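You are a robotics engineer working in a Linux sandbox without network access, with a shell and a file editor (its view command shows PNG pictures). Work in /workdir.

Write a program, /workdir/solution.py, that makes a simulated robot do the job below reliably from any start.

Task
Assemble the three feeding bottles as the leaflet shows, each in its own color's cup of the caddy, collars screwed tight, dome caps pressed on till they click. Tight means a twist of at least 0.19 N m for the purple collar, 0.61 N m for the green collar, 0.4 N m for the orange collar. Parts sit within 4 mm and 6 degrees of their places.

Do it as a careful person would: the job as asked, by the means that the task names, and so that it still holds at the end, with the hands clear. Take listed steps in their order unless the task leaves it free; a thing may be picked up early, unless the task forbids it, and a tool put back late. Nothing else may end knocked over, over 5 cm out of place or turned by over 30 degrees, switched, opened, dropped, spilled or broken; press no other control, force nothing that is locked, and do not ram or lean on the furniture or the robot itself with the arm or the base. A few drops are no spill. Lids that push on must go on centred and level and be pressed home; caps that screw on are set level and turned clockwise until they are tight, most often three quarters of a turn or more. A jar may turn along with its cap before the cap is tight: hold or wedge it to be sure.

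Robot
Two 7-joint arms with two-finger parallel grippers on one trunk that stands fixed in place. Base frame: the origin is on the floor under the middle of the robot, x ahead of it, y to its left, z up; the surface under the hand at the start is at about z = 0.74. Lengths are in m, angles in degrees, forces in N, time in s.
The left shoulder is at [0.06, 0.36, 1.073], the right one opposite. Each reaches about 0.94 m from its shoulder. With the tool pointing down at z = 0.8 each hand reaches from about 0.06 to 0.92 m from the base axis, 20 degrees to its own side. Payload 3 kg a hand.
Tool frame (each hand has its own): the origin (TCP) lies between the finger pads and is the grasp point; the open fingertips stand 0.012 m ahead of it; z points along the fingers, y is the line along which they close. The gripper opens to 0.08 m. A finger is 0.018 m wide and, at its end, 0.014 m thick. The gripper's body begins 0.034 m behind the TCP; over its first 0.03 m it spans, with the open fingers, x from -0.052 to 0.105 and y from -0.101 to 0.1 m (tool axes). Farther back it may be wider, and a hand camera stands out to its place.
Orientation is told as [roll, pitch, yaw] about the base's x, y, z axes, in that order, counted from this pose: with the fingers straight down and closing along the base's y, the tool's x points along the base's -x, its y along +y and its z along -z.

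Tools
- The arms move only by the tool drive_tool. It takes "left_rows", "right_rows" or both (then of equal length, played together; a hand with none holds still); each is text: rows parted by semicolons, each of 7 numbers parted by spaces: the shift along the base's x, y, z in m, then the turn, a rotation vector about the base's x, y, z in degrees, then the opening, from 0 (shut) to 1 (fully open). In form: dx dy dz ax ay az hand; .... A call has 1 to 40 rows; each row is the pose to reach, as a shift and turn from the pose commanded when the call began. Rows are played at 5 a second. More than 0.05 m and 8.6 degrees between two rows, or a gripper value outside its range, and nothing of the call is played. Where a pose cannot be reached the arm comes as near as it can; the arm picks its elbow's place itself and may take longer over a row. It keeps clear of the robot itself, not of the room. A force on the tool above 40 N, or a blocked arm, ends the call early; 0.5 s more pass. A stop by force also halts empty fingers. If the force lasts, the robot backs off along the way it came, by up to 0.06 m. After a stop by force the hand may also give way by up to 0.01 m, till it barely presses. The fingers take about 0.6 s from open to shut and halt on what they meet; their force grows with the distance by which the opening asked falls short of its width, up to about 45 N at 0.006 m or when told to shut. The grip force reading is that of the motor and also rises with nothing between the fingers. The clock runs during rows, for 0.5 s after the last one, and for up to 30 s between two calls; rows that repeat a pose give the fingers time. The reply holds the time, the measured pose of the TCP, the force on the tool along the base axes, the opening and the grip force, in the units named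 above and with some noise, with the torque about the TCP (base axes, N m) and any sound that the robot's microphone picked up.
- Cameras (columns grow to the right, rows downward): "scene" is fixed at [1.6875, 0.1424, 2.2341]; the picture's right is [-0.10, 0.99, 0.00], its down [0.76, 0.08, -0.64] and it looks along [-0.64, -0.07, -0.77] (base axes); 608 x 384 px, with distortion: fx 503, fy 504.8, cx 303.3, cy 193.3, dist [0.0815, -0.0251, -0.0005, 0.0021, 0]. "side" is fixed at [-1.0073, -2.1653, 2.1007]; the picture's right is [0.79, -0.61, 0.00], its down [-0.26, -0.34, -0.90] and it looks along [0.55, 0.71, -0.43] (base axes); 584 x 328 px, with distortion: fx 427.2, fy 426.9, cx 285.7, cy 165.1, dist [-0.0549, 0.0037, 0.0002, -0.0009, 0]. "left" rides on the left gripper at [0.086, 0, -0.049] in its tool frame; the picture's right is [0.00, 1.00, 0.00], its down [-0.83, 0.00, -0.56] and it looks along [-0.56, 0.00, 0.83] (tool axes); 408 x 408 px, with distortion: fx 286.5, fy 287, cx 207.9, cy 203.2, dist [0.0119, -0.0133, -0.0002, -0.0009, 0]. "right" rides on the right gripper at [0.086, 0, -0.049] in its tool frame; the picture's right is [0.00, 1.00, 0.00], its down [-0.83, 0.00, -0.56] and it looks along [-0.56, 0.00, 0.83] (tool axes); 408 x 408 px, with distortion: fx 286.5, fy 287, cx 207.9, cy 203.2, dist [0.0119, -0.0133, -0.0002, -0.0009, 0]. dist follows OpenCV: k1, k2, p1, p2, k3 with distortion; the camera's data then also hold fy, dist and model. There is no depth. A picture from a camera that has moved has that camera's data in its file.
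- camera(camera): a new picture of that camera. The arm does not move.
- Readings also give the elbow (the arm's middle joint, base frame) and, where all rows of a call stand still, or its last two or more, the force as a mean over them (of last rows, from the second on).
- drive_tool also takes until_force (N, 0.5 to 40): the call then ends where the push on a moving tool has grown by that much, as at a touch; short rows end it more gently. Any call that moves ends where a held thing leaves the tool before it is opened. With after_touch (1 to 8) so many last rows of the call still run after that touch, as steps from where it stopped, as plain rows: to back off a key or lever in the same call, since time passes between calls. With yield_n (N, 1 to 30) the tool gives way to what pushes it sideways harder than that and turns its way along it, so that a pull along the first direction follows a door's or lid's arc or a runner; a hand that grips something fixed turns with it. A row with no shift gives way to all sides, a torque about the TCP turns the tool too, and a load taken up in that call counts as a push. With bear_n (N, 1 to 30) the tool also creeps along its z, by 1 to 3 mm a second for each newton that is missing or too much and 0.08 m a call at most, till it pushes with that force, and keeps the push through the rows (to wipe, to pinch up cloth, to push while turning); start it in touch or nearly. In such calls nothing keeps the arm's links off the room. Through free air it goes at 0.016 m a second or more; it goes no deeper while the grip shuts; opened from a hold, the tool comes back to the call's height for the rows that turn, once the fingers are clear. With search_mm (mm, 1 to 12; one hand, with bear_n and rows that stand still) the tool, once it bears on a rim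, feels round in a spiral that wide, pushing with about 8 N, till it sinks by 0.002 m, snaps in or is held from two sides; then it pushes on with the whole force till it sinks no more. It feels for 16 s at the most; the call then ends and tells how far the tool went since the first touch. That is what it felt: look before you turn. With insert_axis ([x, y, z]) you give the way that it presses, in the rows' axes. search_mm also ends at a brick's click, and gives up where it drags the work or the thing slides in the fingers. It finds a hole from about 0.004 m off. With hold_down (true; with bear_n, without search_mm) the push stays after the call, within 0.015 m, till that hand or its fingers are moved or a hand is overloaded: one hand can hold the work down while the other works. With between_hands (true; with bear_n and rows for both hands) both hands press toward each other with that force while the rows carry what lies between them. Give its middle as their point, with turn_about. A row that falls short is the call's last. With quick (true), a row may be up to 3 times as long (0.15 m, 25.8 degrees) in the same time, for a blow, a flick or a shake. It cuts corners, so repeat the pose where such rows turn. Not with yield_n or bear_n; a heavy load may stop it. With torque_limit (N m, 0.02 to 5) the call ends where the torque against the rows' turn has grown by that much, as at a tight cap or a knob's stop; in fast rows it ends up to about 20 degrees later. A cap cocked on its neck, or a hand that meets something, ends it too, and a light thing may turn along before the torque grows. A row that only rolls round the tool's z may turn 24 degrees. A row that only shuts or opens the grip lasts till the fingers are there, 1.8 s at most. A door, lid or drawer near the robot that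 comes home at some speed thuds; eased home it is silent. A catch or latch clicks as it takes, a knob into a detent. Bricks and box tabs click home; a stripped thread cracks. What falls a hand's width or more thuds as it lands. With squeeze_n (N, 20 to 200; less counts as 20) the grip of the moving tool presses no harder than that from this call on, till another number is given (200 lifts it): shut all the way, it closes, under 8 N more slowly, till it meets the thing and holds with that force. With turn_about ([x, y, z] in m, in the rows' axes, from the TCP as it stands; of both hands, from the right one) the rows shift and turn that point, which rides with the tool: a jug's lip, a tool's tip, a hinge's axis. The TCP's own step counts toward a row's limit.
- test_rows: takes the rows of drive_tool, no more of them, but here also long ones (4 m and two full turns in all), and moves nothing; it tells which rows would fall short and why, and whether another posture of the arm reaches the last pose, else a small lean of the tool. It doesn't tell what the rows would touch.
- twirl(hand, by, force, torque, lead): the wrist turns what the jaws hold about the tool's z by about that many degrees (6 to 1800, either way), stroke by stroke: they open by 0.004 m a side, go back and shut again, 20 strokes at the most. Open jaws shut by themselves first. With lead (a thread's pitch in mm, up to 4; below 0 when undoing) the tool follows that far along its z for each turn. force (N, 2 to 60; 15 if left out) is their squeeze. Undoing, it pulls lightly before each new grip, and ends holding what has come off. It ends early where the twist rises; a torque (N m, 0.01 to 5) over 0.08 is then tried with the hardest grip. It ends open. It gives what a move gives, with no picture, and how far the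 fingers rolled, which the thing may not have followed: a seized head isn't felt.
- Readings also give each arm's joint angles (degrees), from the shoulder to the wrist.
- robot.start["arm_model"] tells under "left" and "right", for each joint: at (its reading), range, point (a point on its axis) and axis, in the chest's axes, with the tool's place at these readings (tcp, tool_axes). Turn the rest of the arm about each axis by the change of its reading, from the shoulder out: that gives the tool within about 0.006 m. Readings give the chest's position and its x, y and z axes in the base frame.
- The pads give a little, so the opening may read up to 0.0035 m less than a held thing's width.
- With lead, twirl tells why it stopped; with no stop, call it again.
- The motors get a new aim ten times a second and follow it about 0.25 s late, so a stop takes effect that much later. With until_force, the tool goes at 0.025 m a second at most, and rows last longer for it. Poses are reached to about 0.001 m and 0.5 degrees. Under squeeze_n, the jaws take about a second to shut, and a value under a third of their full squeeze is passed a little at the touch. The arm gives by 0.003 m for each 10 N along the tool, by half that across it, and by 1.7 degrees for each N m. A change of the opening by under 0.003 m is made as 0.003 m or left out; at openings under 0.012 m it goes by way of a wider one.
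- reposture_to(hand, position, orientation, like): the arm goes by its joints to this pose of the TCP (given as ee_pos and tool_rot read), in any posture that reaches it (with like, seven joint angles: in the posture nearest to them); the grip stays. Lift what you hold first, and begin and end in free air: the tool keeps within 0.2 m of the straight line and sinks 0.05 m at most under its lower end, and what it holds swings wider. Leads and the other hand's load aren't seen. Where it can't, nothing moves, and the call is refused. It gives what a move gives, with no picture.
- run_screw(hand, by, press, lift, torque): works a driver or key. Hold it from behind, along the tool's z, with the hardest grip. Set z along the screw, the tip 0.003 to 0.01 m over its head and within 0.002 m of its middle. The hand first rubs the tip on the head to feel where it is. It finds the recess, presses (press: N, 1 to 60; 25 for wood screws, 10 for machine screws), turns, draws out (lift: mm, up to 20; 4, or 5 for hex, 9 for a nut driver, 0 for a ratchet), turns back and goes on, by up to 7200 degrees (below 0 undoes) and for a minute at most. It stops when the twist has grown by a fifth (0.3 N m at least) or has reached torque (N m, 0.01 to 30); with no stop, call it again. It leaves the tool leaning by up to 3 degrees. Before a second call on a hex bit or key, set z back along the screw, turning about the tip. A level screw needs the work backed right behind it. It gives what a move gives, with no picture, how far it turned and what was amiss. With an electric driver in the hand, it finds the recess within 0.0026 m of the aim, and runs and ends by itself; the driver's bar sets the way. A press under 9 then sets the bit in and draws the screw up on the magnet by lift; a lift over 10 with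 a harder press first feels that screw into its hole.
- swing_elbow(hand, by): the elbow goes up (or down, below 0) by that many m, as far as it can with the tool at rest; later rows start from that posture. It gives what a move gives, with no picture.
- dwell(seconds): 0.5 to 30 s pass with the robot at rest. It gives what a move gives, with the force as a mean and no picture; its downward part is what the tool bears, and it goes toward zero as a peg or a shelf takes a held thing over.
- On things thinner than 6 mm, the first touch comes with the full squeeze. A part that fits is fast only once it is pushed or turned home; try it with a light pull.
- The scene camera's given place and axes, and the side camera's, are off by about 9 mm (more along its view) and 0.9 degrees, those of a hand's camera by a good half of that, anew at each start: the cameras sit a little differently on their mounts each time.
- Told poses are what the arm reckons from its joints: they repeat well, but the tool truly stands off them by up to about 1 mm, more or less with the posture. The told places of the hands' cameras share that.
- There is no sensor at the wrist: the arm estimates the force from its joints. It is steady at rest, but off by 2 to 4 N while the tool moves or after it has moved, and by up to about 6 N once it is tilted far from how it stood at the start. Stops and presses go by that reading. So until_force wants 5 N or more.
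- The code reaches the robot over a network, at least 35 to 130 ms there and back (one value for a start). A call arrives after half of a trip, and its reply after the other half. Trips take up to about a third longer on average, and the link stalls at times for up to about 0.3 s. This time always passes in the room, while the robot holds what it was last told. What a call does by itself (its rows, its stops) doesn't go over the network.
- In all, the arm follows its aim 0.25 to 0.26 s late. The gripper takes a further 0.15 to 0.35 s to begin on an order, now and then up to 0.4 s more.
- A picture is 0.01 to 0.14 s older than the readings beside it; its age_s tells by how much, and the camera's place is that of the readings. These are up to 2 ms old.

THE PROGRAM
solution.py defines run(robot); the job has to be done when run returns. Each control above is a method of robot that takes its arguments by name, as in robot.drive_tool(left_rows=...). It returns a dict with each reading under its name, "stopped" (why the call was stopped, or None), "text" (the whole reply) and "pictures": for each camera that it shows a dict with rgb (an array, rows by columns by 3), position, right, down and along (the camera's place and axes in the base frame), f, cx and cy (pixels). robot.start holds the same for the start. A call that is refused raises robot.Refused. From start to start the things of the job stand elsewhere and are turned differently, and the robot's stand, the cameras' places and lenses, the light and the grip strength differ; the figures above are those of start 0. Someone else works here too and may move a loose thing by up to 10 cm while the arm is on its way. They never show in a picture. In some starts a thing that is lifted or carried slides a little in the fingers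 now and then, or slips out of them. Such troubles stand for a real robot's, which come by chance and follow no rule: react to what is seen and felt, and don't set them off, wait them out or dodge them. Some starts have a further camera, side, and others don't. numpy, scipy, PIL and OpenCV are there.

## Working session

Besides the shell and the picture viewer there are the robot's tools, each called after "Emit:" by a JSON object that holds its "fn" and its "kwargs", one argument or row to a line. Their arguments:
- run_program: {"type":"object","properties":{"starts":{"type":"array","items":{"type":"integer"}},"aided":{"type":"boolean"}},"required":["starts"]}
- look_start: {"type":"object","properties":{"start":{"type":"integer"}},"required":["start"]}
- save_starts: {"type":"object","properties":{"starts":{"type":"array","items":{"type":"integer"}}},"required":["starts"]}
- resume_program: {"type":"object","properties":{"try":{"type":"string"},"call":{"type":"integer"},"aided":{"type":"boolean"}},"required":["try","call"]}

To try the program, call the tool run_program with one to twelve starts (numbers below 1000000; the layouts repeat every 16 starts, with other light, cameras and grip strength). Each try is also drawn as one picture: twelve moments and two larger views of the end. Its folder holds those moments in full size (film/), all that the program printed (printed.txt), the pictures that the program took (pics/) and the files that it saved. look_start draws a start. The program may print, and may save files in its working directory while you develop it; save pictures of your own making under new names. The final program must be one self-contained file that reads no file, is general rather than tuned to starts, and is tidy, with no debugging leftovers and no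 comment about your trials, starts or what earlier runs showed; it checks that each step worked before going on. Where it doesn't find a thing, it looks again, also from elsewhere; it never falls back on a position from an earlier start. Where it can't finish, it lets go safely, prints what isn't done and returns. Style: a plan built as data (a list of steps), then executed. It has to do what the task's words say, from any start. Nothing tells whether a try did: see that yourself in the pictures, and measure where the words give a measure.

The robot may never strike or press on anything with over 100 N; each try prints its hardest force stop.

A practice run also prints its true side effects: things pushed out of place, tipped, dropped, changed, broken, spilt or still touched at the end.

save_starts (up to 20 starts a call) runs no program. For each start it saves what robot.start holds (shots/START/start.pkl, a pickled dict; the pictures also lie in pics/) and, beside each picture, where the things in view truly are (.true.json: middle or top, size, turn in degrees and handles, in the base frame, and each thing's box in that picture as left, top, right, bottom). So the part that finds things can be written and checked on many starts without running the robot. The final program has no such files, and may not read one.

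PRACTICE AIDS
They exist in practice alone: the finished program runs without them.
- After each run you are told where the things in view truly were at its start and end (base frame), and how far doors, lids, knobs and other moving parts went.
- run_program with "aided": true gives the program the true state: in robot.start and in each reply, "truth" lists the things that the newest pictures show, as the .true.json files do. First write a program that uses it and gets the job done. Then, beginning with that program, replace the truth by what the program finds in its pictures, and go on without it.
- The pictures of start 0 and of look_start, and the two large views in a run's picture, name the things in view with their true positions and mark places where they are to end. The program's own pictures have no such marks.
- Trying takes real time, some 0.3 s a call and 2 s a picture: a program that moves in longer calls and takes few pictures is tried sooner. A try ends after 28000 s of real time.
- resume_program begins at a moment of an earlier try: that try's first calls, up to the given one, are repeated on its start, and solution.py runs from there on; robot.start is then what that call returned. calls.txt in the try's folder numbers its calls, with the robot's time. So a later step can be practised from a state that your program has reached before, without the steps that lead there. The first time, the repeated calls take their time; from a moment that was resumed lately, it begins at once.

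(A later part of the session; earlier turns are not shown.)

Emit:
{"fn": "run_program", "kwargs": {
  "starts": [0,3,5,7,8,10],
  "aided": true
}}

```text
start 0: the program ran to its end; ended at 836 s after 469 calls; force stops 0; side effects: none; picture: runs/036_start0/film.png
truly, at the start (base frame, m): bottle caddy middle [0.682, -0.078, 0.758], turned -102.0 degrees; purple feeding bottle middle [0.669, 0.267, 0.793], turned 149.0 degrees; bottle nipple middle [0.441, -0.01, 0.762], turned -59.0 degrees; green feeding bottle middle [0.532, -0.329, 0.793], turned 37.0 degrees; bottle nipple middle [0.529, 0.16, 0.762], turned 173.0 degrees; orange feeding bottle middle [0.631, 0.386, 0.793], turned 165.0 degrees; bottle nipple middle [0.474, -0.155, 0.762], turned -87.0 degrees; purple collar middle [0.863, -0.267, 0.752], turned -164.0 degrees; purple dome cap middle [0.605, 0.172, 0.76], turned -12.0 degrees; green collar middle [0.708, 0.176, 0.752], turned -33.0 degrees; green dome cap middle [0.664, -0.326, 0.76], turned 128.0 degrees; orange collar middle [0.389, -0.326, 0.752], turned -81.0 degrees; orange dome cap middle [0.567, -0.058, 0.76], turned 15.0 degrees
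truly, at the end (base frame, m): bottle caddy middle [0.682, -0.078, 0.758], turned -102.0 degrees; purple feeding bottle middle [0.699, 0.005, 0.802], turned -119.0 degrees; bottle nipple middle [0.441, -0.01, 0.762], turned -59.0 degrees; green feeding bottle middle [0.69, -0.066, 0.808], turned 108.0 degrees; bottle nipple middle [0.529, 0.16, 0.762], turned 173.0 degrees; orange feeding bottle middle [0.666, -0.161, 0.802], turned 99.0 degrees; bottle nipple middle [0.474, -0.155, 0.762], turned -87.0 degrees; purple collar middle [0.863, -0.267, 0.752], turned -164.0 degrees; purple dome cap middle [0.605, 0.172, 0.76], turned -12.0 degrees; green collar middle [0.708, 0.176, 0.752], turned -33.0 degrees; green dome cap middle [0.664, -0.326, 0.76], turned 128.0 degrees; orange collar middle [0.389, -0.326, 0.752], turned -81.0 degrees; orange dome cap middle [0.567, -0.058, 0.76], turned 15.0 degrees
cameras aligned: something on the table has been moved
bottle on the purple cup: test drop of purple bottle 1
bottle on the green cup: test drop of green bottle 1
bottle on the green cup: test drop of green bottle 1
bottle on the green cup: test drop of green bottle 1
bottle on the green cup: the green bottle cannot be reached
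bottle on the green cup: the green bottle cannot be reached
bottle on the green cup: the green bottle cannot be reached
Not done: bottle on the green cup

start 3: the program ran to its end; ended at 585 s after 323 calls; force stops 0; side effects: none; picture: runs/036_start3/film.png
truly, at the start (base frame, m): bottle caddy middle [0.681, -0.172, 0.758], turned -84.0 degrees; purple feeding bottle middle [0.744, 0.092, 0.793], turned -164.0 degrees; bottle nipple middle [0.718, -0.362, 0.762], turned 42.0 degrees; green feeding bottle middle [0.686, -0.515, 0.793], turned -111.0 degrees; bottle nipple middle [0.538, -0.016, 0.762], turned 2.0 degrees; orange feeding bottle middle [0.843, 0.145, 0.793], turned -161.0 degrees; bottle nipple middle [0.546, -0.268, 0.762], turned 157.0 degrees; purple collar middle [0.453, -0.533, 0.752], turned 51.0 degrees; purple dome cap middle [0.504, -0.095, 0.76], turned 162.0 degrees; green collar middle [0.561, 0.112, 0.752], turned -116.0 degrees; green dome cap middle [0.414, -0.114, 0.76], turned -127.0 degrees; orange collar middle [0.842, -0.485, 0.752], turned -44.0 degrees; orange dome cap middle [0.456, -0.255, 0.76], turned -61.0 degrees; leaflet middle [0.915, -0.16, 0.873], turned -91.0 degrees
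truly, at the end (base frame, m): bottle caddy middle [0.681, -0.172, 0.758], turned -84.0 degrees; purple feeding bottle middle [0.672, -0.088, 0.802], turned -100.0 degrees; bottle nipple middle [0.718, -0.362, 0.762], turned 42.0 degrees; green feeding bottle middle [0.681, -0.172, 0.802], turned -161.0 degrees; bottle nipple middle [0.538, -0.016, 0.762], turned 2.0 degrees; orange feeding bottle middle [0.692, -0.256, 0.802], turned 134.0 degrees; bottle nipple middle [0.514, -0.251, 0.762], turned 142.0 degrees; purple collar middle [0.453, -0.533, 0.752], turned 51.0 degrees; purple dome cap middle [0.504, -0.095, 0.76], turned 162.0 degrees; green collar middle [0.561, 0.112, 0.752], turned -116.0 degrees; green dome cap middle [0.414, -0.114, 0.76], turned -127.0 degrees; orange collar middle [0.842, -0.485, 0.752], turned -44.0 degrees; orange dome cap middle [0.456, -0.255, 0.76], turned -61.0 degrees
bottle on the purple cup: test drop of purple bottle 1
bottle on the green cup: test drop of green bottle 1
Done.

start 5: the program ran to its end; ended at 265 s after 181 calls; force stops 0; side effects: none; picture: runs/036_start5/film.png
truly, at the start (base frame, m): bottle caddy middle [0.708, -0.162, 0.758], turned -86.0 degrees; purple feeding bottle middle [0.524, 0.257, 0.793], turned -48.0 degrees; bottle nipple middle [0.801, -0.292, 0.762], turned 97.0 degrees; green feeding bottle middle [0.585, -0.207, 0.793], turned -152.0 degrees; bottle nipple middle [0.599, -0.096, 0.762], turned 144.0 degrees; orange feeding bottle middle [0.689, 0.163, 0.793], turned 26.0 degrees; bottle nipple middle [0.48, 0.004, 0.762], turned -89.0 degrees; purple collar middle [0.454, -0.232, 0.752], turned 154.0 degrees; purple dome cap middle [0.708,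 0.035, 0.76], turned 12.0 degrees; green collar middle [0.531, 0.164, 0.752], turned -91.0 degrees; green dome cap middle [0.586, -0.465, 0.76], turned -78.0 degrees; orange collar middle [0.721, -0.437, 0.752], turned 162.0 degrees; orange dome cap middle [0.443, -0.118, 0.76], turned -2.0 degrees; leaflet middle [0.914, -0.04, 0.873], turned -91.0 degrees
truly, at the end (base frame, m): bottle caddy middle [0.708, -0.162, 0.758], turned -86.0 degrees; purple feeding bottle middle [0.702, -0.078, 0.802], turned -70.0 degrees; bottle nipple middle [0.801, -0.292, 0.762], turned 97.0 degrees; green feeding bottle middle [0.299, -0.06, 0.793], turned 25.0 degrees; bottle nipple middle [0.599, -0.096, 0.762], turned 144.0 degrees; orange feeding bottle middle [0.689, 0.163, 0.793], turned 26.0 degrees; bottle nipple middle [0.48, 0.004, 0.762], turned -89.0 degrees; purple collar middle [0.454, -0.232, 0.752], turned 154.0 degrees; purple dome cap middle [0.708, 0.035, 0.76], turned 12.0 degrees; green collar middle [0.531, 0.164, 0.752], turned -91.0 degrees; green dome cap middle [0.586, -0.465, 0.76], turned -78.0 degrees; orange collar middle [0.721, -0.437, 0.752], turned 162.0 degrees; orange dome cap middle [0.443, -0.118, 0.76], turned -2.0 degrees
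bottle on the green cup: test drop of green bottle 1
bottle on the green cup: out of reach
recovering: out of reach
recovering: out of reach
bottle on the green cup: no bottle is in sight
recovering: out of reach
recovering: out of reach
bottle on the green cup: no bottle is in sight
recovering: out of reach
recovering: out of reach
bottle on the green cup: no bottle is in sight
recovering: out of reach
recovering: out of reach
bottle on the green cup: no bottle is in sight
recovering: out of reach
recovering: out of reach
bottle on the orange cup: out of reach
recovering: out of reach
recovering: out of reach
bottle on the orange cup: out of reach
recovering: out of reach
recovering: out of reach
bottle on the orange cup: out of reach
recovering: out of reach
recovering: out of reach
bottle on the orange cup: out of reach
recovering: out of reach
recovering: out of reach
bottle on the orange cup: out of reach
recovering: out of reach
recovering: out of reach
bottle on the orange cup: out of reach
recovering: out of reach
recovering: out of reach
clearing the hands: out of reach
Not done: bottle on the green cup; bottle on the orange cup

start 7: the program ran to its end; ended at 778 s after 452 calls; force stops 0; side effects: none; picture: runs/036_start7/film.png
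truly, at the start (base frame, m): bottle caddy middle [0.715, -0.095, 0.758], turned -90.0 degrees; purple feeding bottle middle [0.624, 0.242, 0.793], turned -17.0 degrees; bottle nipple middle [0.694, -0.376, 0.762], turned 12.0 degrees; green feeding bottle middle [0.356, -0.265, 0.793], turned -13.0 degrees; bottle nipple middle [0.756, 0.252, 0.762], turned -42.0 degrees; orange feeding bottle middle [0.75, 0.134, 0.793], turned -179.0 degrees; bottle nipple middle [0.562, -0.345, 0.762], turned -59.0 degrees; purple collar middle [0.736, -0.295, 0.752], turned -91.0 degrees; purple dome cap middle [0.611, -0.197, 0.76], turned -48.0 degrees; green collar middle [0.615, 0.081, 0.752], turned 148.0 degrees; green dome cap middle [0.502, -0.123, 0.76], turned -23.0 degrees; orange collar middle [0.846, -0.355, 0.752], turned 111.0 degrees; orange dome cap middle [0.532, 0.169, 0.76], turned -102.0 degrees; leaflet middle [0.934, -0.022, 0.873], turned -93.0 degrees
truly, at the end (base frame, m): bottle caddy middle [0.715, -0.095, 0.758], turned -90.0 degrees; purple feeding bottle middle [0.714, -0.009, 0.802], turned -25.0 degrees; bottle nipple middle [0.694, -0.376, 0.762], turned 12.0 degrees; green feeding bottle middle [0.716, -0.095, 0.802], turned 3.0 degrees; bottle nipple middle [0.756, 0.252, 0.762], turned -42.0 degrees; orange feeding bottle middle [0.716, -0.191, 0.809], turned 27.0 degrees; bottle nipple middle [0.562, -0.345, 0.762], turned -59.0 degrees; purple collar middle [0.736, -0.295, 0.752], turned -91.0 degrees; purple dome cap middle [0.611, -0.197, 0.76], turned -48.0 degrees; green collar middle [0.615, 0.081, 0.752], turned 148.0 degrees; green dome cap middle [0.502, -0.123, 0.76], turned -23.0 degrees; orange collar middle [0.846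, -0.355, 0.752], turned 111.0 degrees; orange dome cap middle [0.532, 0.169, 0.76], turned -102.0 degrees
cameras aligned: something on the table has been moved
bottle on the orange cup: stopped in row 4 (right hand): the held thing left the tool; the commanded pose is now the measured one
bottle on the orange cup: test drop of orange bottle 1
bottle on the orange cup: out of reach
recovering: out of reach
recovering: out of reach
bottle on the orange cup: the right hand is not free
recovering: out of reach
recovering: stopped in row 3 (right hand): the held thing left the tool; the commanded pose is now the measured one
bottle on the orange cup: the right hand is not free
bottle on the orange cup: test drop of orange bottle 1
Not done: bottle on the orange cup

start 8: the program ran to its end; ended at 598 s after 353 calls; force stops 0; side effects: none; picture: runs/036_start8/film.png
truly, at the start (base frame, m): bottle caddy middle [0.723, -0.055, 0.758], turned 143.0 degrees; purple feeding bottle middle [0.463, -0.054, 0.793], turned 158.0 degrees; bottle nipple middle [0.743, -0.384, 0.762], turned -36.0 degrees; green feeding bottle middle [0.831, -0.238, 0.793], turned -76.0 degrees; bottle nipple middle [0.858, 0.205, 0.762], turned -142.0 degrees; orange feeding bottle middle [0.693, 0.184, 0.793], turned -133.0 degrees; bottle nipple middle [0.63, -0.277, 0.762], turned -67.0 degrees; purple collar middle [0.436, -0.322, 0.752], turned -142.0 degrees; purple dome cap middle [0.596, 0.323, 0.76], turned 128.0 degrees; green collar middle [0.534, 0.031, 0.752], turned -86.0 degrees; green dome cap middle [0.537, -0.296, 0.76], turned 6.0 degrees; orange collar middle [0.74, -0.289, 0.752], turned 14.0 degrees; orange dome cap middle [0.465, -0.169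, 0.76], turned -145.0 degrees; leaflet middle [0.979, -0.06, 0.873], turned -91.0 degrees
truly, at the end (base frame, m): bottle caddy middle [0.723, -0.055, 0.758], turned 143.0 degrees; purple feeding bottle middle [0.791, -0.106, 0.802], turned 67.0 degrees; bottle nipple middle [0.743, -0.384, 0.762], turned -36.0 degrees; green feeding bottle middle [0.724, -0.055, 0.802], turned -60.0 degrees; bottle nipple middle [0.858, 0.205, 0.762], turned -142.0 degrees; orange feeding bottle middle [0.654, -0.005, 0.802], turned -148.0 degrees; bottle nipple middle [0.63, -0.277, 0.762], turned -67.0 degrees; purple collar middle [0.436, -0.322, 0.752], turned -142.0 degrees; purple dome cap middle [0.596, 0.323, 0.76], turned 128.0 degrees; green collar middle [0.534, 0.031, 0.752], turned -86.0 degrees; green dome cap middle [0.537, -0.296, 0.76], turned 6.0 degrees; orange collar middle [0.74, -0.289, 0.752], turned 14.0 degrees; orange dome cap middle [0.465, -0.169, 0.76], turned -145.0 degrees
bottle on the purple cup: test drop of purple bottle 1
bottle on the purple cup: out of reach
recovering: stopped in row 1 (left hand): the held thing left the tool; the commanded pose is now the measured one
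bottle on the orange cup: test drop of orange bottle 1
Done.

start 10: the program ran to its end; ended at 624 s after 362 calls; force stops 0; side effects: none; picture: runs/036_start10/film.png
truly, at the start (base frame, m): bottle caddy middle [0.739, -0.014, 0.758], turned -101.0 degrees; purple feeding bottle middle [0.551, 0.107, 0.793], turned -99.0 degrees; bottle nipple middle [0.517, 0.027, 0.762], turned -10.0 degrees; green feeding bottle middle [0.56, -0.356, 0.793], turned 86.0 degrees; bottle nipple middle [0.688, 0.167, 0.762], turned -108.0 degrees; orange feeding bottle middle [0.712, 0.303, 0.793], turned -62.0 degrees; bottle nipple middle [0.584, -0.256, 0.762], turned -119.0 degrees; purple collar middle [0.625, -0.074, 0.752], turned -92.0 degrees; purple dome cap middle [0.528, 0.336, 0.76], turned 49.0 degrees; green collar middle [0.798, 0.238, 0.752], turned -3.0 degrees; green dome cap middle [0.852, -0.292, 0.76], turned 25.0 degrees; orange collar middle [0.723, -0.293, 0.752], turned -162.0 degrees; orange dome cap middle [0.406, 0.08, 0.76], turned -23.0 degrees
truly, at the end (base frame, m): bottle caddy middle [0.739, -0.014, 0.758], turned -101.0 degrees; purple feeding bottle middle [0.755, 0.068, 0.802], turned -98.0 degrees; bottle nipple middle [0.517, 0.027, 0.762], turned -10.0 degrees; green feeding bottle middle [0.738, -0.013, 0.802], turned 110.0 degrees; bottle nipple middle [0.688, 0.167, 0.762], turned -108.0 degrees; orange feeding bottle middle [0.722, -0.098, 0.802], turned -100.0 degrees; bottle nipple middle [0.584, -0.256, 0.762], turned -119.0 degrees; purple collar middle [0.625, -0.074, 0.752], turned -92.0 degrees; purple dome cap middle [0.528, 0.336, 0.76], turned 49.0 degrees; green collar middle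 [0.798, 0.238, 0.752], turned -3.0 degrees; green dome cap middle [0.852, -0.292, 0.76], turned 25.0 degrees; orange collar middle [0.723, -0.293, 0.752], turned -162.0 degrees; orange dome cap middle [0.406, 0.08, 0.76], turned -23.0 degrees
bottle on the purple cup: test drop of purple bottle 1
bottle on the purple cup: no bottle is in sight
bottle on the purple cup: no bottle is in sight
bottle on the orange cup: test drop of orange bottle 1
Done.
```

```bash
cd /workdir/dev; wc -l src/*.py; cat R.sh S.sh mk.sh L.sh; ls ../runs | tail -20
```

```text
   28 src/00_head.py
  211 src/10_motion.py
  195 src/20_shapes.py
  213 src/30_view.py
  214 src/40_find.py
  120 src/50_space.py
  940 src/60_job.py
   66 src/70_plan.py
 1987 total
#!/bin/sh
# recoveries of all starts of a run
for d in /workdir/runs/$1_*; do echo "# $d"; grep -E "^(!!|\*\*|  -- examine|== shove|Traceback|[A-Za-z]*Error)" $d/log.txt | grep -v "test drop" | sed 's/  -- examine/ ex/; s/setback in //' | uniq -c | sed -E 's/^ +1 //; s/ +/ /g' | cut -c1-${2:-135}; done
#!/bin/sh
# context of the n-th setback: S.sh RUN n lines
f=$(ls /workdir/runs/$1*/log.txt); n=$(grep -n '^!!' $f | sed -n "$2p" | cut -d: -f1); head -$n $f | tail -${3:-14} | sed -E 's/ q=\[[^]]*\]//' | cut -c1-${4:-170}
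#!/bin/sh
# mk.sh [final | "CHAOS dict" max seed]
cd /workdir/dev
if [ "$1" = final ]; then cat src/*.py > ../solution.py; else cat src/*.py rec.py hook.py > ../solution.py; printf "CHAOS=${1:-None}\nCHAOS_MAX=${2:-0}\nCHAOS_SEED=${3:-0}\n" >> ../solution.py; fi
python -c "import ast;ast.parse(open('/workdir/solution.py').read())" && wc -l ../solution.py
python -m pyflakes ../solution.py 2>/dev/null | head
#!/bin/sh
# brief log of a run: L.sh RUN [tail lines]
grep -E "^(==|  --|!!|\*\*)" /workdir/runs/$1*/log.txt | cut -c1-170 | tail -${2:-40}
030_start6
030_start7
030_start9
031_start14
032_start14
033_start14
034_start13
034_start14
034_start15
034_start9
035_start1
035_start12
035_start4
035_start6
036_start0
036_start10
036_start3
036_start5
036_start7
036_start8
```

```bash
cd /workdir/dev; cat src/00_head.py src/10_motion.py src/20_shapes.py
```

```text
"""Assemble three feeding bottles in their caddy.

The hand cameras find the parts by fitting their outlines to the pictures. The plan then
puts on bottles, nipples, collars and dome caps in the order of the leaflet. A collar is
run down in the cup, and tightened in the air while the other hand holds the bottle.

Lengths are in m, angles in degrees. A pose is (x, y, z, yaw, pitch) in the base frame;
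at pitch 0 the fingers point down, and a negative pitch swings them toward the heading.
"""
import itertools
import math
from collections import Counter
from dataclasses import dataclass, field

import cv2
import numpy as np
from scipy.ndimage import map_coordinates
from scipy.optimize import least_squares
from scipy.spatial.transform import Rotation

TABLE = 0.74
UP = np.array([0.0, 0.0, 1.0])
COLOURS = ('purple', 'green', 'orange')


class Setback(Exception):
    """A step did not go as it should have."""


# ---------------------------------------------------------------------------- the arms

DOWN = np.diag([-1.0, 1.0, -1.0])
JAW_SPAN = 0.08
WRIST_BACK, WRIST_ASIDE, WRIST_REACH = 0.207, 0.088, 0.712
TWIST_RANGE = (-195.0, 105.0)


def tool_axes(yaw, pitch=0.0):
    return Rotation.from_euler('yz', [pitch, yaw], degrees=True).as_matrix() @ DOWN


def heading(angle):
    return np.array([math.cos(math.radians(angle)), math.sin(math.radians(angle)), 0.0])


def bearing(vector):
    return math.degrees(math.atan2(vector[1], vector[0]))


def nearest_turn(angle, to):
    return angle + 360.0 * round((to - angle) / 360.0)


def pose_at(xy, z, yaw, pitch=0.0):
    return np.array([xy[0], xy[1], z, yaw, pitch], float)


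def raised(pose, by):
    return pose + np.array([0.0, 0.0, by, 0.0, 0.0])


class Arm:
    """The readings of one arm, the pose it was last sent to, and what it can reach."""

    def __init__(self, side, start):
        self.side = side
        self.sign = 1 if side == 'left' else -1
        self.shoulder = np.add(start['chest position'], start['arm_model'][side]['point'][0])
        self.load = []
        self.mount = np.zeros(6)
        self.read(start, 0.0)
        self.read(start, self.azimuth(self.pos) + self.sign * self.joints[6])
        self.opening = min(1.0, self.width / JAW_SPAN)
        self.aim, self.aim_axes = self.pose.copy(), self.axes

    def read(self, reply, yaw_near):
        self.pos, angles, self.force, self.torque, self.joints, self.elbow = (
            np.array(reply[f'{self.side}_{key}'], float) for key in
            ('ee_pos', 'tool_rot', 'contact_force', 'ft_torque', 'joint angles', 'elbow'))
        self.width = float(reply[f'{self.side}_gripper_width'])
        self.axes = Rotation.from_euler('xyz', angles, degrees=True).as_matrix() @ DOWN
        yaw = nearest_turn(bearing(self.axes[:, 1]) - 90.0, yaw_near)
        pitch = math.degrees(math.atan2(-self.axes[:, 2] @ heading(yaw), -self.axes[2, 2]))
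        self.pose = np.array([*self.pos, yaw, pitch])

    def rebase(self):
        """Count the next rows from where the tool is; true while it presses on nothing."""
        self.aim = np.array([*self.pos, *self.aim[3:]])
        if Rotation.from_matrix(self.axes @ self.aim_axes.T).magnitude() > math.radians(0.7):
            self.aim, self.aim_axes = self.pose.copy(), self.axes

    def azimuth(self, point):
        return bearing(point[:2] - self.shoulder[:2])

    def yaws(self, point):
        """The least and the greatest yaw that the wrist allows over a point."""
        return sorted(self.azimuth(point) + self.sign * twist for twist in TWIST_RANGE)

    def wrist(self, pose):
        along = tool_axes(*pose[3:])[:, 2]
        flange = pose[:3] - WRIST_BACK * along
        aside = self.shoulder - flange
        aside -= (aside @ along) * along
        return flange + WRIST_ASIDE * aside / np.linalg.norm(aside)

    def slack(self, pose):
        """How much farther the arm could stretch."""
        return WRIST_REACH - np.linalg.norm(self.wrist(pose) - self.shoulder)

    def reaches(self, pose):
        """Within the arm's length, and within the turn and the bend of its wrist."""
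        axes, slack, azimuth = tool_axes(*pose[3:]), self.slack(pose), self.azimuth(pose)
        twist = nearest_turn(bearing((self.wrist(pose) - pose[:3]) @ axes), pose[3] - azimuth)
        return (0.0 <= slack < 0.505 - 0.002 * abs(pose[4]) and -205.0 < self.sign * twist < 118.0
                and axes[:, 2] @ heading(azimuth) + 0.5 * slack < 0.94)

    def drawn_in(self, pose):
        """The pose, drawn level toward the shoulder as far as the arm's length demands."""
        pose = pose.copy()
        while self.slack(pose) < 0.0:
            pose[:3] -= 0.002 * heading(self.azimuth(pose))
        return pose

    def line(self, goal, step, turn):
        """Poses from the last aim to the goal, at most step and turn apart."""
        way = goal - self.aim
        count = max(1, math.ceil(np.linalg.norm(way[:3]) / step),
                    math.ceil(np.linalg.norm(way[3:]) / turn))
        return [self.aim + way * (k + 1) / count for k in range(count)]

    def rows(self, poses):
        rows = []
        for pose in poses:
            turn = Rotation.from_matrix(tool_axes(*pose[3:]) @ self.aim_axes.T)
            numbers = (*(pose[:3] - self.aim[:3]), *turn.as_rotvec(degrees=True), self.opening)
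            rows.append(' '.join(f'{number:.5f}' for number in numbers))
        return ';'.join(rows)


class Mover:
    """Turns poses into calls of drive_tool and keeps both arms' readings up to date."""

    def __init__(self, robot):
        self.robot = robot
        self.arms = [Arm(side, robot.start) for side in ('left', 'right')]
        self.heard = ''

    def other(self, arm):
        return self.arms[1 - self.arms.index(arm)]

    def play(self, paths, **options):
        """Play each arm's poses together. Tells why they ended early, or None."""
        length = max(len(path) for path in paths.values())
        paths = {arm: path + path[-1:] * (length - len(path)) for arm, path in paths.items()}
        self.heard, first = '', 0
        while first < length:
            last = first + 1
            while last < min(length, first + 40) and all(
                    abs(path[last][3] - arm.aim[3]) < 170.0 for arm, path in paths.items()):
                last += 1
            rows = {f'{arm.side}_rows': arm.rows(path[first:last]) for arm, path in paths.items()}
            reply = self.robot.drive_tool(**rows, **options)
            self.heard += ' '.join(
                line for line in reply['text'].splitlines() if line.startswith('heard'))
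            stop = reply['stopped'] or ('out of reach' if 'out of reach' in reply['text'] else None)
            for arm in self.arms:
                goal = paths[arm][last - 1] if arm in paths else arm.aim
                arm.read(reply, (arm.aim[3] + goal[3]) / 2)
                if arm in paths and stop:
                    arm.rebase()
                elif arm in paths:
                    arm.aim, arm.aim_axes = goal, tool_axes(*goal[3:])
            if stop:
                return stop
            first = last
        return None

    def push(self, arm, goal, step=0.004, turn=8.0, hold=0, **options):
        """Go on from the last aim, which lies beyond the tool while it presses."""
        return self.play({arm: arm.line(goal, step, turn) + [goal] * hold}, **options)

    def move_all(self, goals, step=0.045, turn=8.0, hold=0):
        """Move through free air."""
        for arm in goals:
            arm.rebase()
        stop = self.play({arm: arm.line(goal, step, turn) + [goal] * hold
                          for arm, goal in goals.items()})
        if stop:
            raise Setback(stop)

    def move(self, arm, goal, **options):
        self.move_all({arm: goal}, **options)

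    def cross(self, arm, goal):
        """Move through free air high up, bending the way inward where it is out of reach."""
        arm.rebase()
        step = 0.03 if max(abs(goal[4]), abs(arm.aim[4])) > 5.0 else 0.042
        stop = self.play({arm: [arm.drawn_in(pose) for pose in arm.line(goal, step, 7.0)] + [goal]})
        if stop:
            raise Setback(stop)

    def settle(self, arm, goal):
        """Move through free air, and take out what error is left."""
        for _ in range(3):
            self.move(arm, goal, step=0.02, hold=3)
            if np.linalg.norm(arm.pos - goal[:3]) < 0.0005:
                break

    def spin(self, arm, yaw, hold=1):
        """Turn the upright tool about its own axis, which may go faster than other turns."""
        stop = self.push(arm, pose_at(arm.aim, arm.aim[2], yaw), turn=20.0, hold=hold)
        if stop:
            raise Setback(stop)

    def raise_elbow(self, arm):
        """Bring an elbow that has drifted aside back up, with the tool at rest."""
        aside = (arm.elbow - arm.shoulder) @ heading(arm.azimuth(arm.wrist(arm.pose)) + 90.0)
        if abs(aside) > 0.06:
            arm.read(self.robot.swing_elbow(hand=arm.side, by=0.3), arm.pose[3])
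            arm.rebase()

    def reposture(self, arm, joints):
        """Take up the given posture where the upright tool stands, unless it is near already."""
        if np.max(np.abs(arm.joints - joints)) > 25.0:
            reply = self.robot.reposture_to(hand=arm.side, position=arm.aim[:3].tolist(),
                                            orientation=[0.0, 0.0, float(arm.aim[3])],
                                            like=joints.tolist())
            arm.read(reply, arm.pose[3])
            arm.rebase()

    def jaws(self, arm, width, **options):
        arm.opening = min(1.0, width / JAW_SPAN)
        self.play({arm: [arm.aim] * 4}, **options)

    def release(self, arm, width):
        """Open a little first, since fingers that spring wide open jolt what they held."""
        self.jaws(arm, arm.width + 0.004)
        self.jaws(arm, width)


# --------------------------------------------------------------------------- the parts

@dataclass(frozen=True)
class Kind:
    """A round part. Heights count from its base; the profile is (radius, height) pairs."""
    profile: tuple
    sleeve: tuple = None      # the heights between which a clear part is coloured
    grip: float = 0.0         # where the fingers take it
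    seat: float = 0.0         # its base above the table, once assembled
    give: float = 0.0         # the share of its width that it loses in a grip
    leans: tuple = ()         # how it may lie after a fall

    @property
    def height(self):
        return self.profile[-1][1]

    @property
    def radius(self):
        return max(radius for radius, _ in self.profile)

    @property
    def middle(self):
        """The height of the middle of what is coloured."""
        return sum(self.sleeve) / 2 if self.sleeve else self.height / 2

    def width_at(self, height):
        """The width that fingers meet at this height."""
        radii, heights = np.array(self.profile).T
        return 2 * np.max(np.interp(height + np.linspace(-0.011, 0.011, 12), heights, radii))


BODY, SLEEVE = ((0.028, 0.0), (0.028, 0.079), (0.0215, 0.090)), (0.0125, 0.0675)
KINDS = {
    'cup': Kind(((0.035, 0.0), (0.035, 0.0263)), grip=0.020, seat=0.009),
    'bottle': Kind((*BODY, (0.0215, 0.106)), SLEEVE, grip=0.102, seat=0.009, leans=(90,)),
    'nipple': Kind(((0.0162, 0.0), (0.0162, 0.006), (0.0216, 0.0061), (0.0216, 0.0086),
                    (0.0151, 0.0087), (0.0154, 0.018), (0.0133, 0.024), (0.007, 0.029),
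                    (0.0053, 0.033), (0.0057, 0.042), (0.0025, 0.0453)),
                   grip=0.0225, seat=0.109, give=0.15, leans=(115,)),
    'collar': Kind(((0.0268, 0.0), (0.027, 0.0164), (0.0212, 0.0165), (0.0212, 0.0238)),
                   grip=0.020, seat=0.1037, leans=(90, 128, 180)),
    'dome': Kind(((0.025, 0.0), (0.025, 0.0257), (0.0205, 0.036), (0.0175, 0.0395), (0.012, 0.041)),
                 grip=0.025, seat=0.1207, give=0.05, leans=(90, 133, 180)),
    'assembly': Kind((*BODY, (0.0215, 0.0946), (0.027, 0.0947), (0.027, 0.111), (0.0212, 0.1111),
                      (0.0212, 0.1185), (0.007, 0.129), (0.0057, 0.1453)),
                     SLEEVE, grip=0.1155, seat=0.009, leans=(90,)),
}
CUP_PITCH = 0.085
PARTS = ('bottle', 'nipple', 'collar', 'dome')


@dataclass(eq=False)
class Thing:
    kind: str
    colour: str
    base: np.ndarray
    axis: np.ndarray = field(default_factory=lambda: UP)
    score: float = 0.0        # how well its outline last fitted, from 0 to 1
    pinch: np.ndarray = None  # the line along which fingers squeeze it

    def __str__(self):
        return 'nipple' if self.kind == 'nipple' else f'{self.colour} {self.kind}'

    @property
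    def sort(self):
        return self.kind, self.colour

    @property
    def shape(self):
        return KINDS[self.kind]

    @property
    def middle(self):
        return self.at(self.shape.middle)

    @property
    def lean(self):
        return math.degrees(math.acos(np.clip(self.axis[2], -1.0, 1.0)))

    @property
    def fallen(self):
        return self.lean > 12.0

    @property
    def bounds(self):
        """The z of its lowest and of its highest point."""
        radii, heights = np.array(self.shape.profile).T
        middles = self.base[2] + heights * self.axis[2]
        spread = radii * np.linalg.norm(self.axis[:2])
        return np.min(middles - spread), np.max(middles + spread)

    def at(self, height):
        return self.base + height * self.axis

    def copy(self):
        return Thing(self.kind, self.colour, self.base, self.axis, self.score, self.pinch)

    def take_place_of(self, other):
        self.base, self.axis, self.score = other.base, other.axis, other.score

    def split(self, points):
        """Each point's distance from the axis, and its height along it."""
        height = (points - self.base) @ self.axis
        return np.linalg.norm(points - self.base - height[..., None] * self.axis, axis=-1), height

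    def contains(self, points, margin=0.0):
        out, height = self.split(points)
        radii, heights = np.array(self.shape.profile).T
        return ((out < np.interp(height, heights, radii) + margin)
                & (height > -margin) & (height < heights[-1] + margin))

    def distance(self, points):
        """How far each point is from the thing, taken as a pile of discs."""
        out, height = (value[..., None] for value in self.split(points))
        radii, heights = np.array(self.shape.profile).T
        beside = out - np.maximum(radii[:-1], radii[1:])
        beyond = np.maximum(heights[:-1] - height, height - heights[1:])
        outside = np.hypot(np.maximum(beside, 0.0), np.maximum(beyond, 0.0))
        return np.min(outside + np.minimum(np.maximum(beside, beyond), 0.0), axis=-1)

    def outline(self, eye):
        """Points where the colour ends as seen from eye, with tangents and outward ways."""
        shape, axis = self.shape, self.axis
        profile = np.array([(shape.radius, z) for z in shape.sleeve] if shape.sleeve
                           else shape.profile)
        out, height = self.split(eye)
        near = eye - self.at(height) + 1e-9 * np.cross(axis, [0.3, 0.5, 0.8])
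        near /= np.linalg.norm(near)
        across = np.cross(axis, near)
        runs = np.diff(profile, axis=0)
        lengths = np.linalg.norm(runs, axis=1)
        faces = np.vstack([[0, -1], runs[:, ::-1] * [1, -1] / lengths[:, None], [0, 1]])
        angles = np.linspace(-np.pi, np.pi, 72, endpoint=False)
        ring = np.outer(np.cos(angles), near) + np.outer(np.sin(angles), across)
        found = []
        for k, (r, z) in enumerate(profile):
            below, above = (face[0] * (out * np.cos(angles) - r) + face[1] * (height - z) > 0
                            for face in faces[k:k + 2])
            keep, way = below != above, faces[k] + faces[k + 1]
            if shape.sleeve:
                keep, way = (below, (0, 1)) if k else (above, (0, -1))
            spokes = ring[keep][::max(1, round(0.02 / r))]
            found.append((self.at(z) + r * spokes, np.cross(axis, spokes),
                          way[0] * spokes + way[1] * axis))
        for (r, z), run, length, face in zip(profile, runs, lengths, faces[1:]):
            lift = r * face[0] - face[1] * (height - z)
            if abs(lift) >= abs(out * face[0]):
                continue
            cos, count = lift / (out * face[0]), max(1, round(length / 0.0025))
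            for sin in math.sqrt(1 - cos * cos) * np.array([1, -1]):
                spoke = cos * near + sin * across
                way = run[0] * spoke + run[1] * axis
                found.append((self.at(z) + r * spoke + np.outer(np.arange(0.5, count) / count, way),
                              np.tile(way / length, (count, 1)),
                              np.tile(face[0] * spoke + face[1] * axis, (count, 1))))
        points, tangents, ways = (np.vstack(column) for column in zip(*found))
        if not shape.sleeve:
            rays = unit(points - eye)
            beside = points + 0.0015 * unit(ways - np.sum(ways * rays, 1)[:, None] * rays)
            along = beside[:, None] + np.linspace(-0.04, 0.04, 41)[:, None] * rays[:, None]
            keep = ~self.contains(along).any(axis=1)
            points, tangents, ways = points[keep], tangents[keep], ways[keep]
        if self.pinch is not None:
            squash = np.eye(3) - shape.give * np.outer(self.pinch, self.pinch)
            points, tangents = self.base + (points - self.base) @ squash, tangents @ squash
        return points, tangents, ways


def seated(kind, colour, point):
    """A part as it sits in the end over this point."""
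    return Thing(kind, 'orange' if kind == 'nipple' else colour,
                 np.array([*point[:2], TABLE + KINDS[kind].seat]))


def posed(kind, colour, point, leans, resting=True):
    """The part with its middle at a point, or on the table below it, leaning every way."""
    for lean in leans:
        count = max(1, round(13 * math.sin(math.radians(lean))))
        for way in np.arange(count) * 360.0 / count:
            thing = Thing(kind, colour, np.zeros(3), tool_axes(way, lean) @ -UP)
            thing.base = point - thing.middle
            if resting:
                thing.base[2] += TABLE + (thing.shape.seat if kind == 'cup' else 0.0) - thing.bounds[0]
            yield thing


def unit(vectors):
    return vectors / np.maximum(np.linalg.norm(vectors, axis=-1, keepdims=True), 1e-12)



def crosswise(axis):
    first = unit(np.cross(axis, UP) + [1e-6, 0.0, 0.0])
    return np.array([first, np.cross(axis, first)])
```

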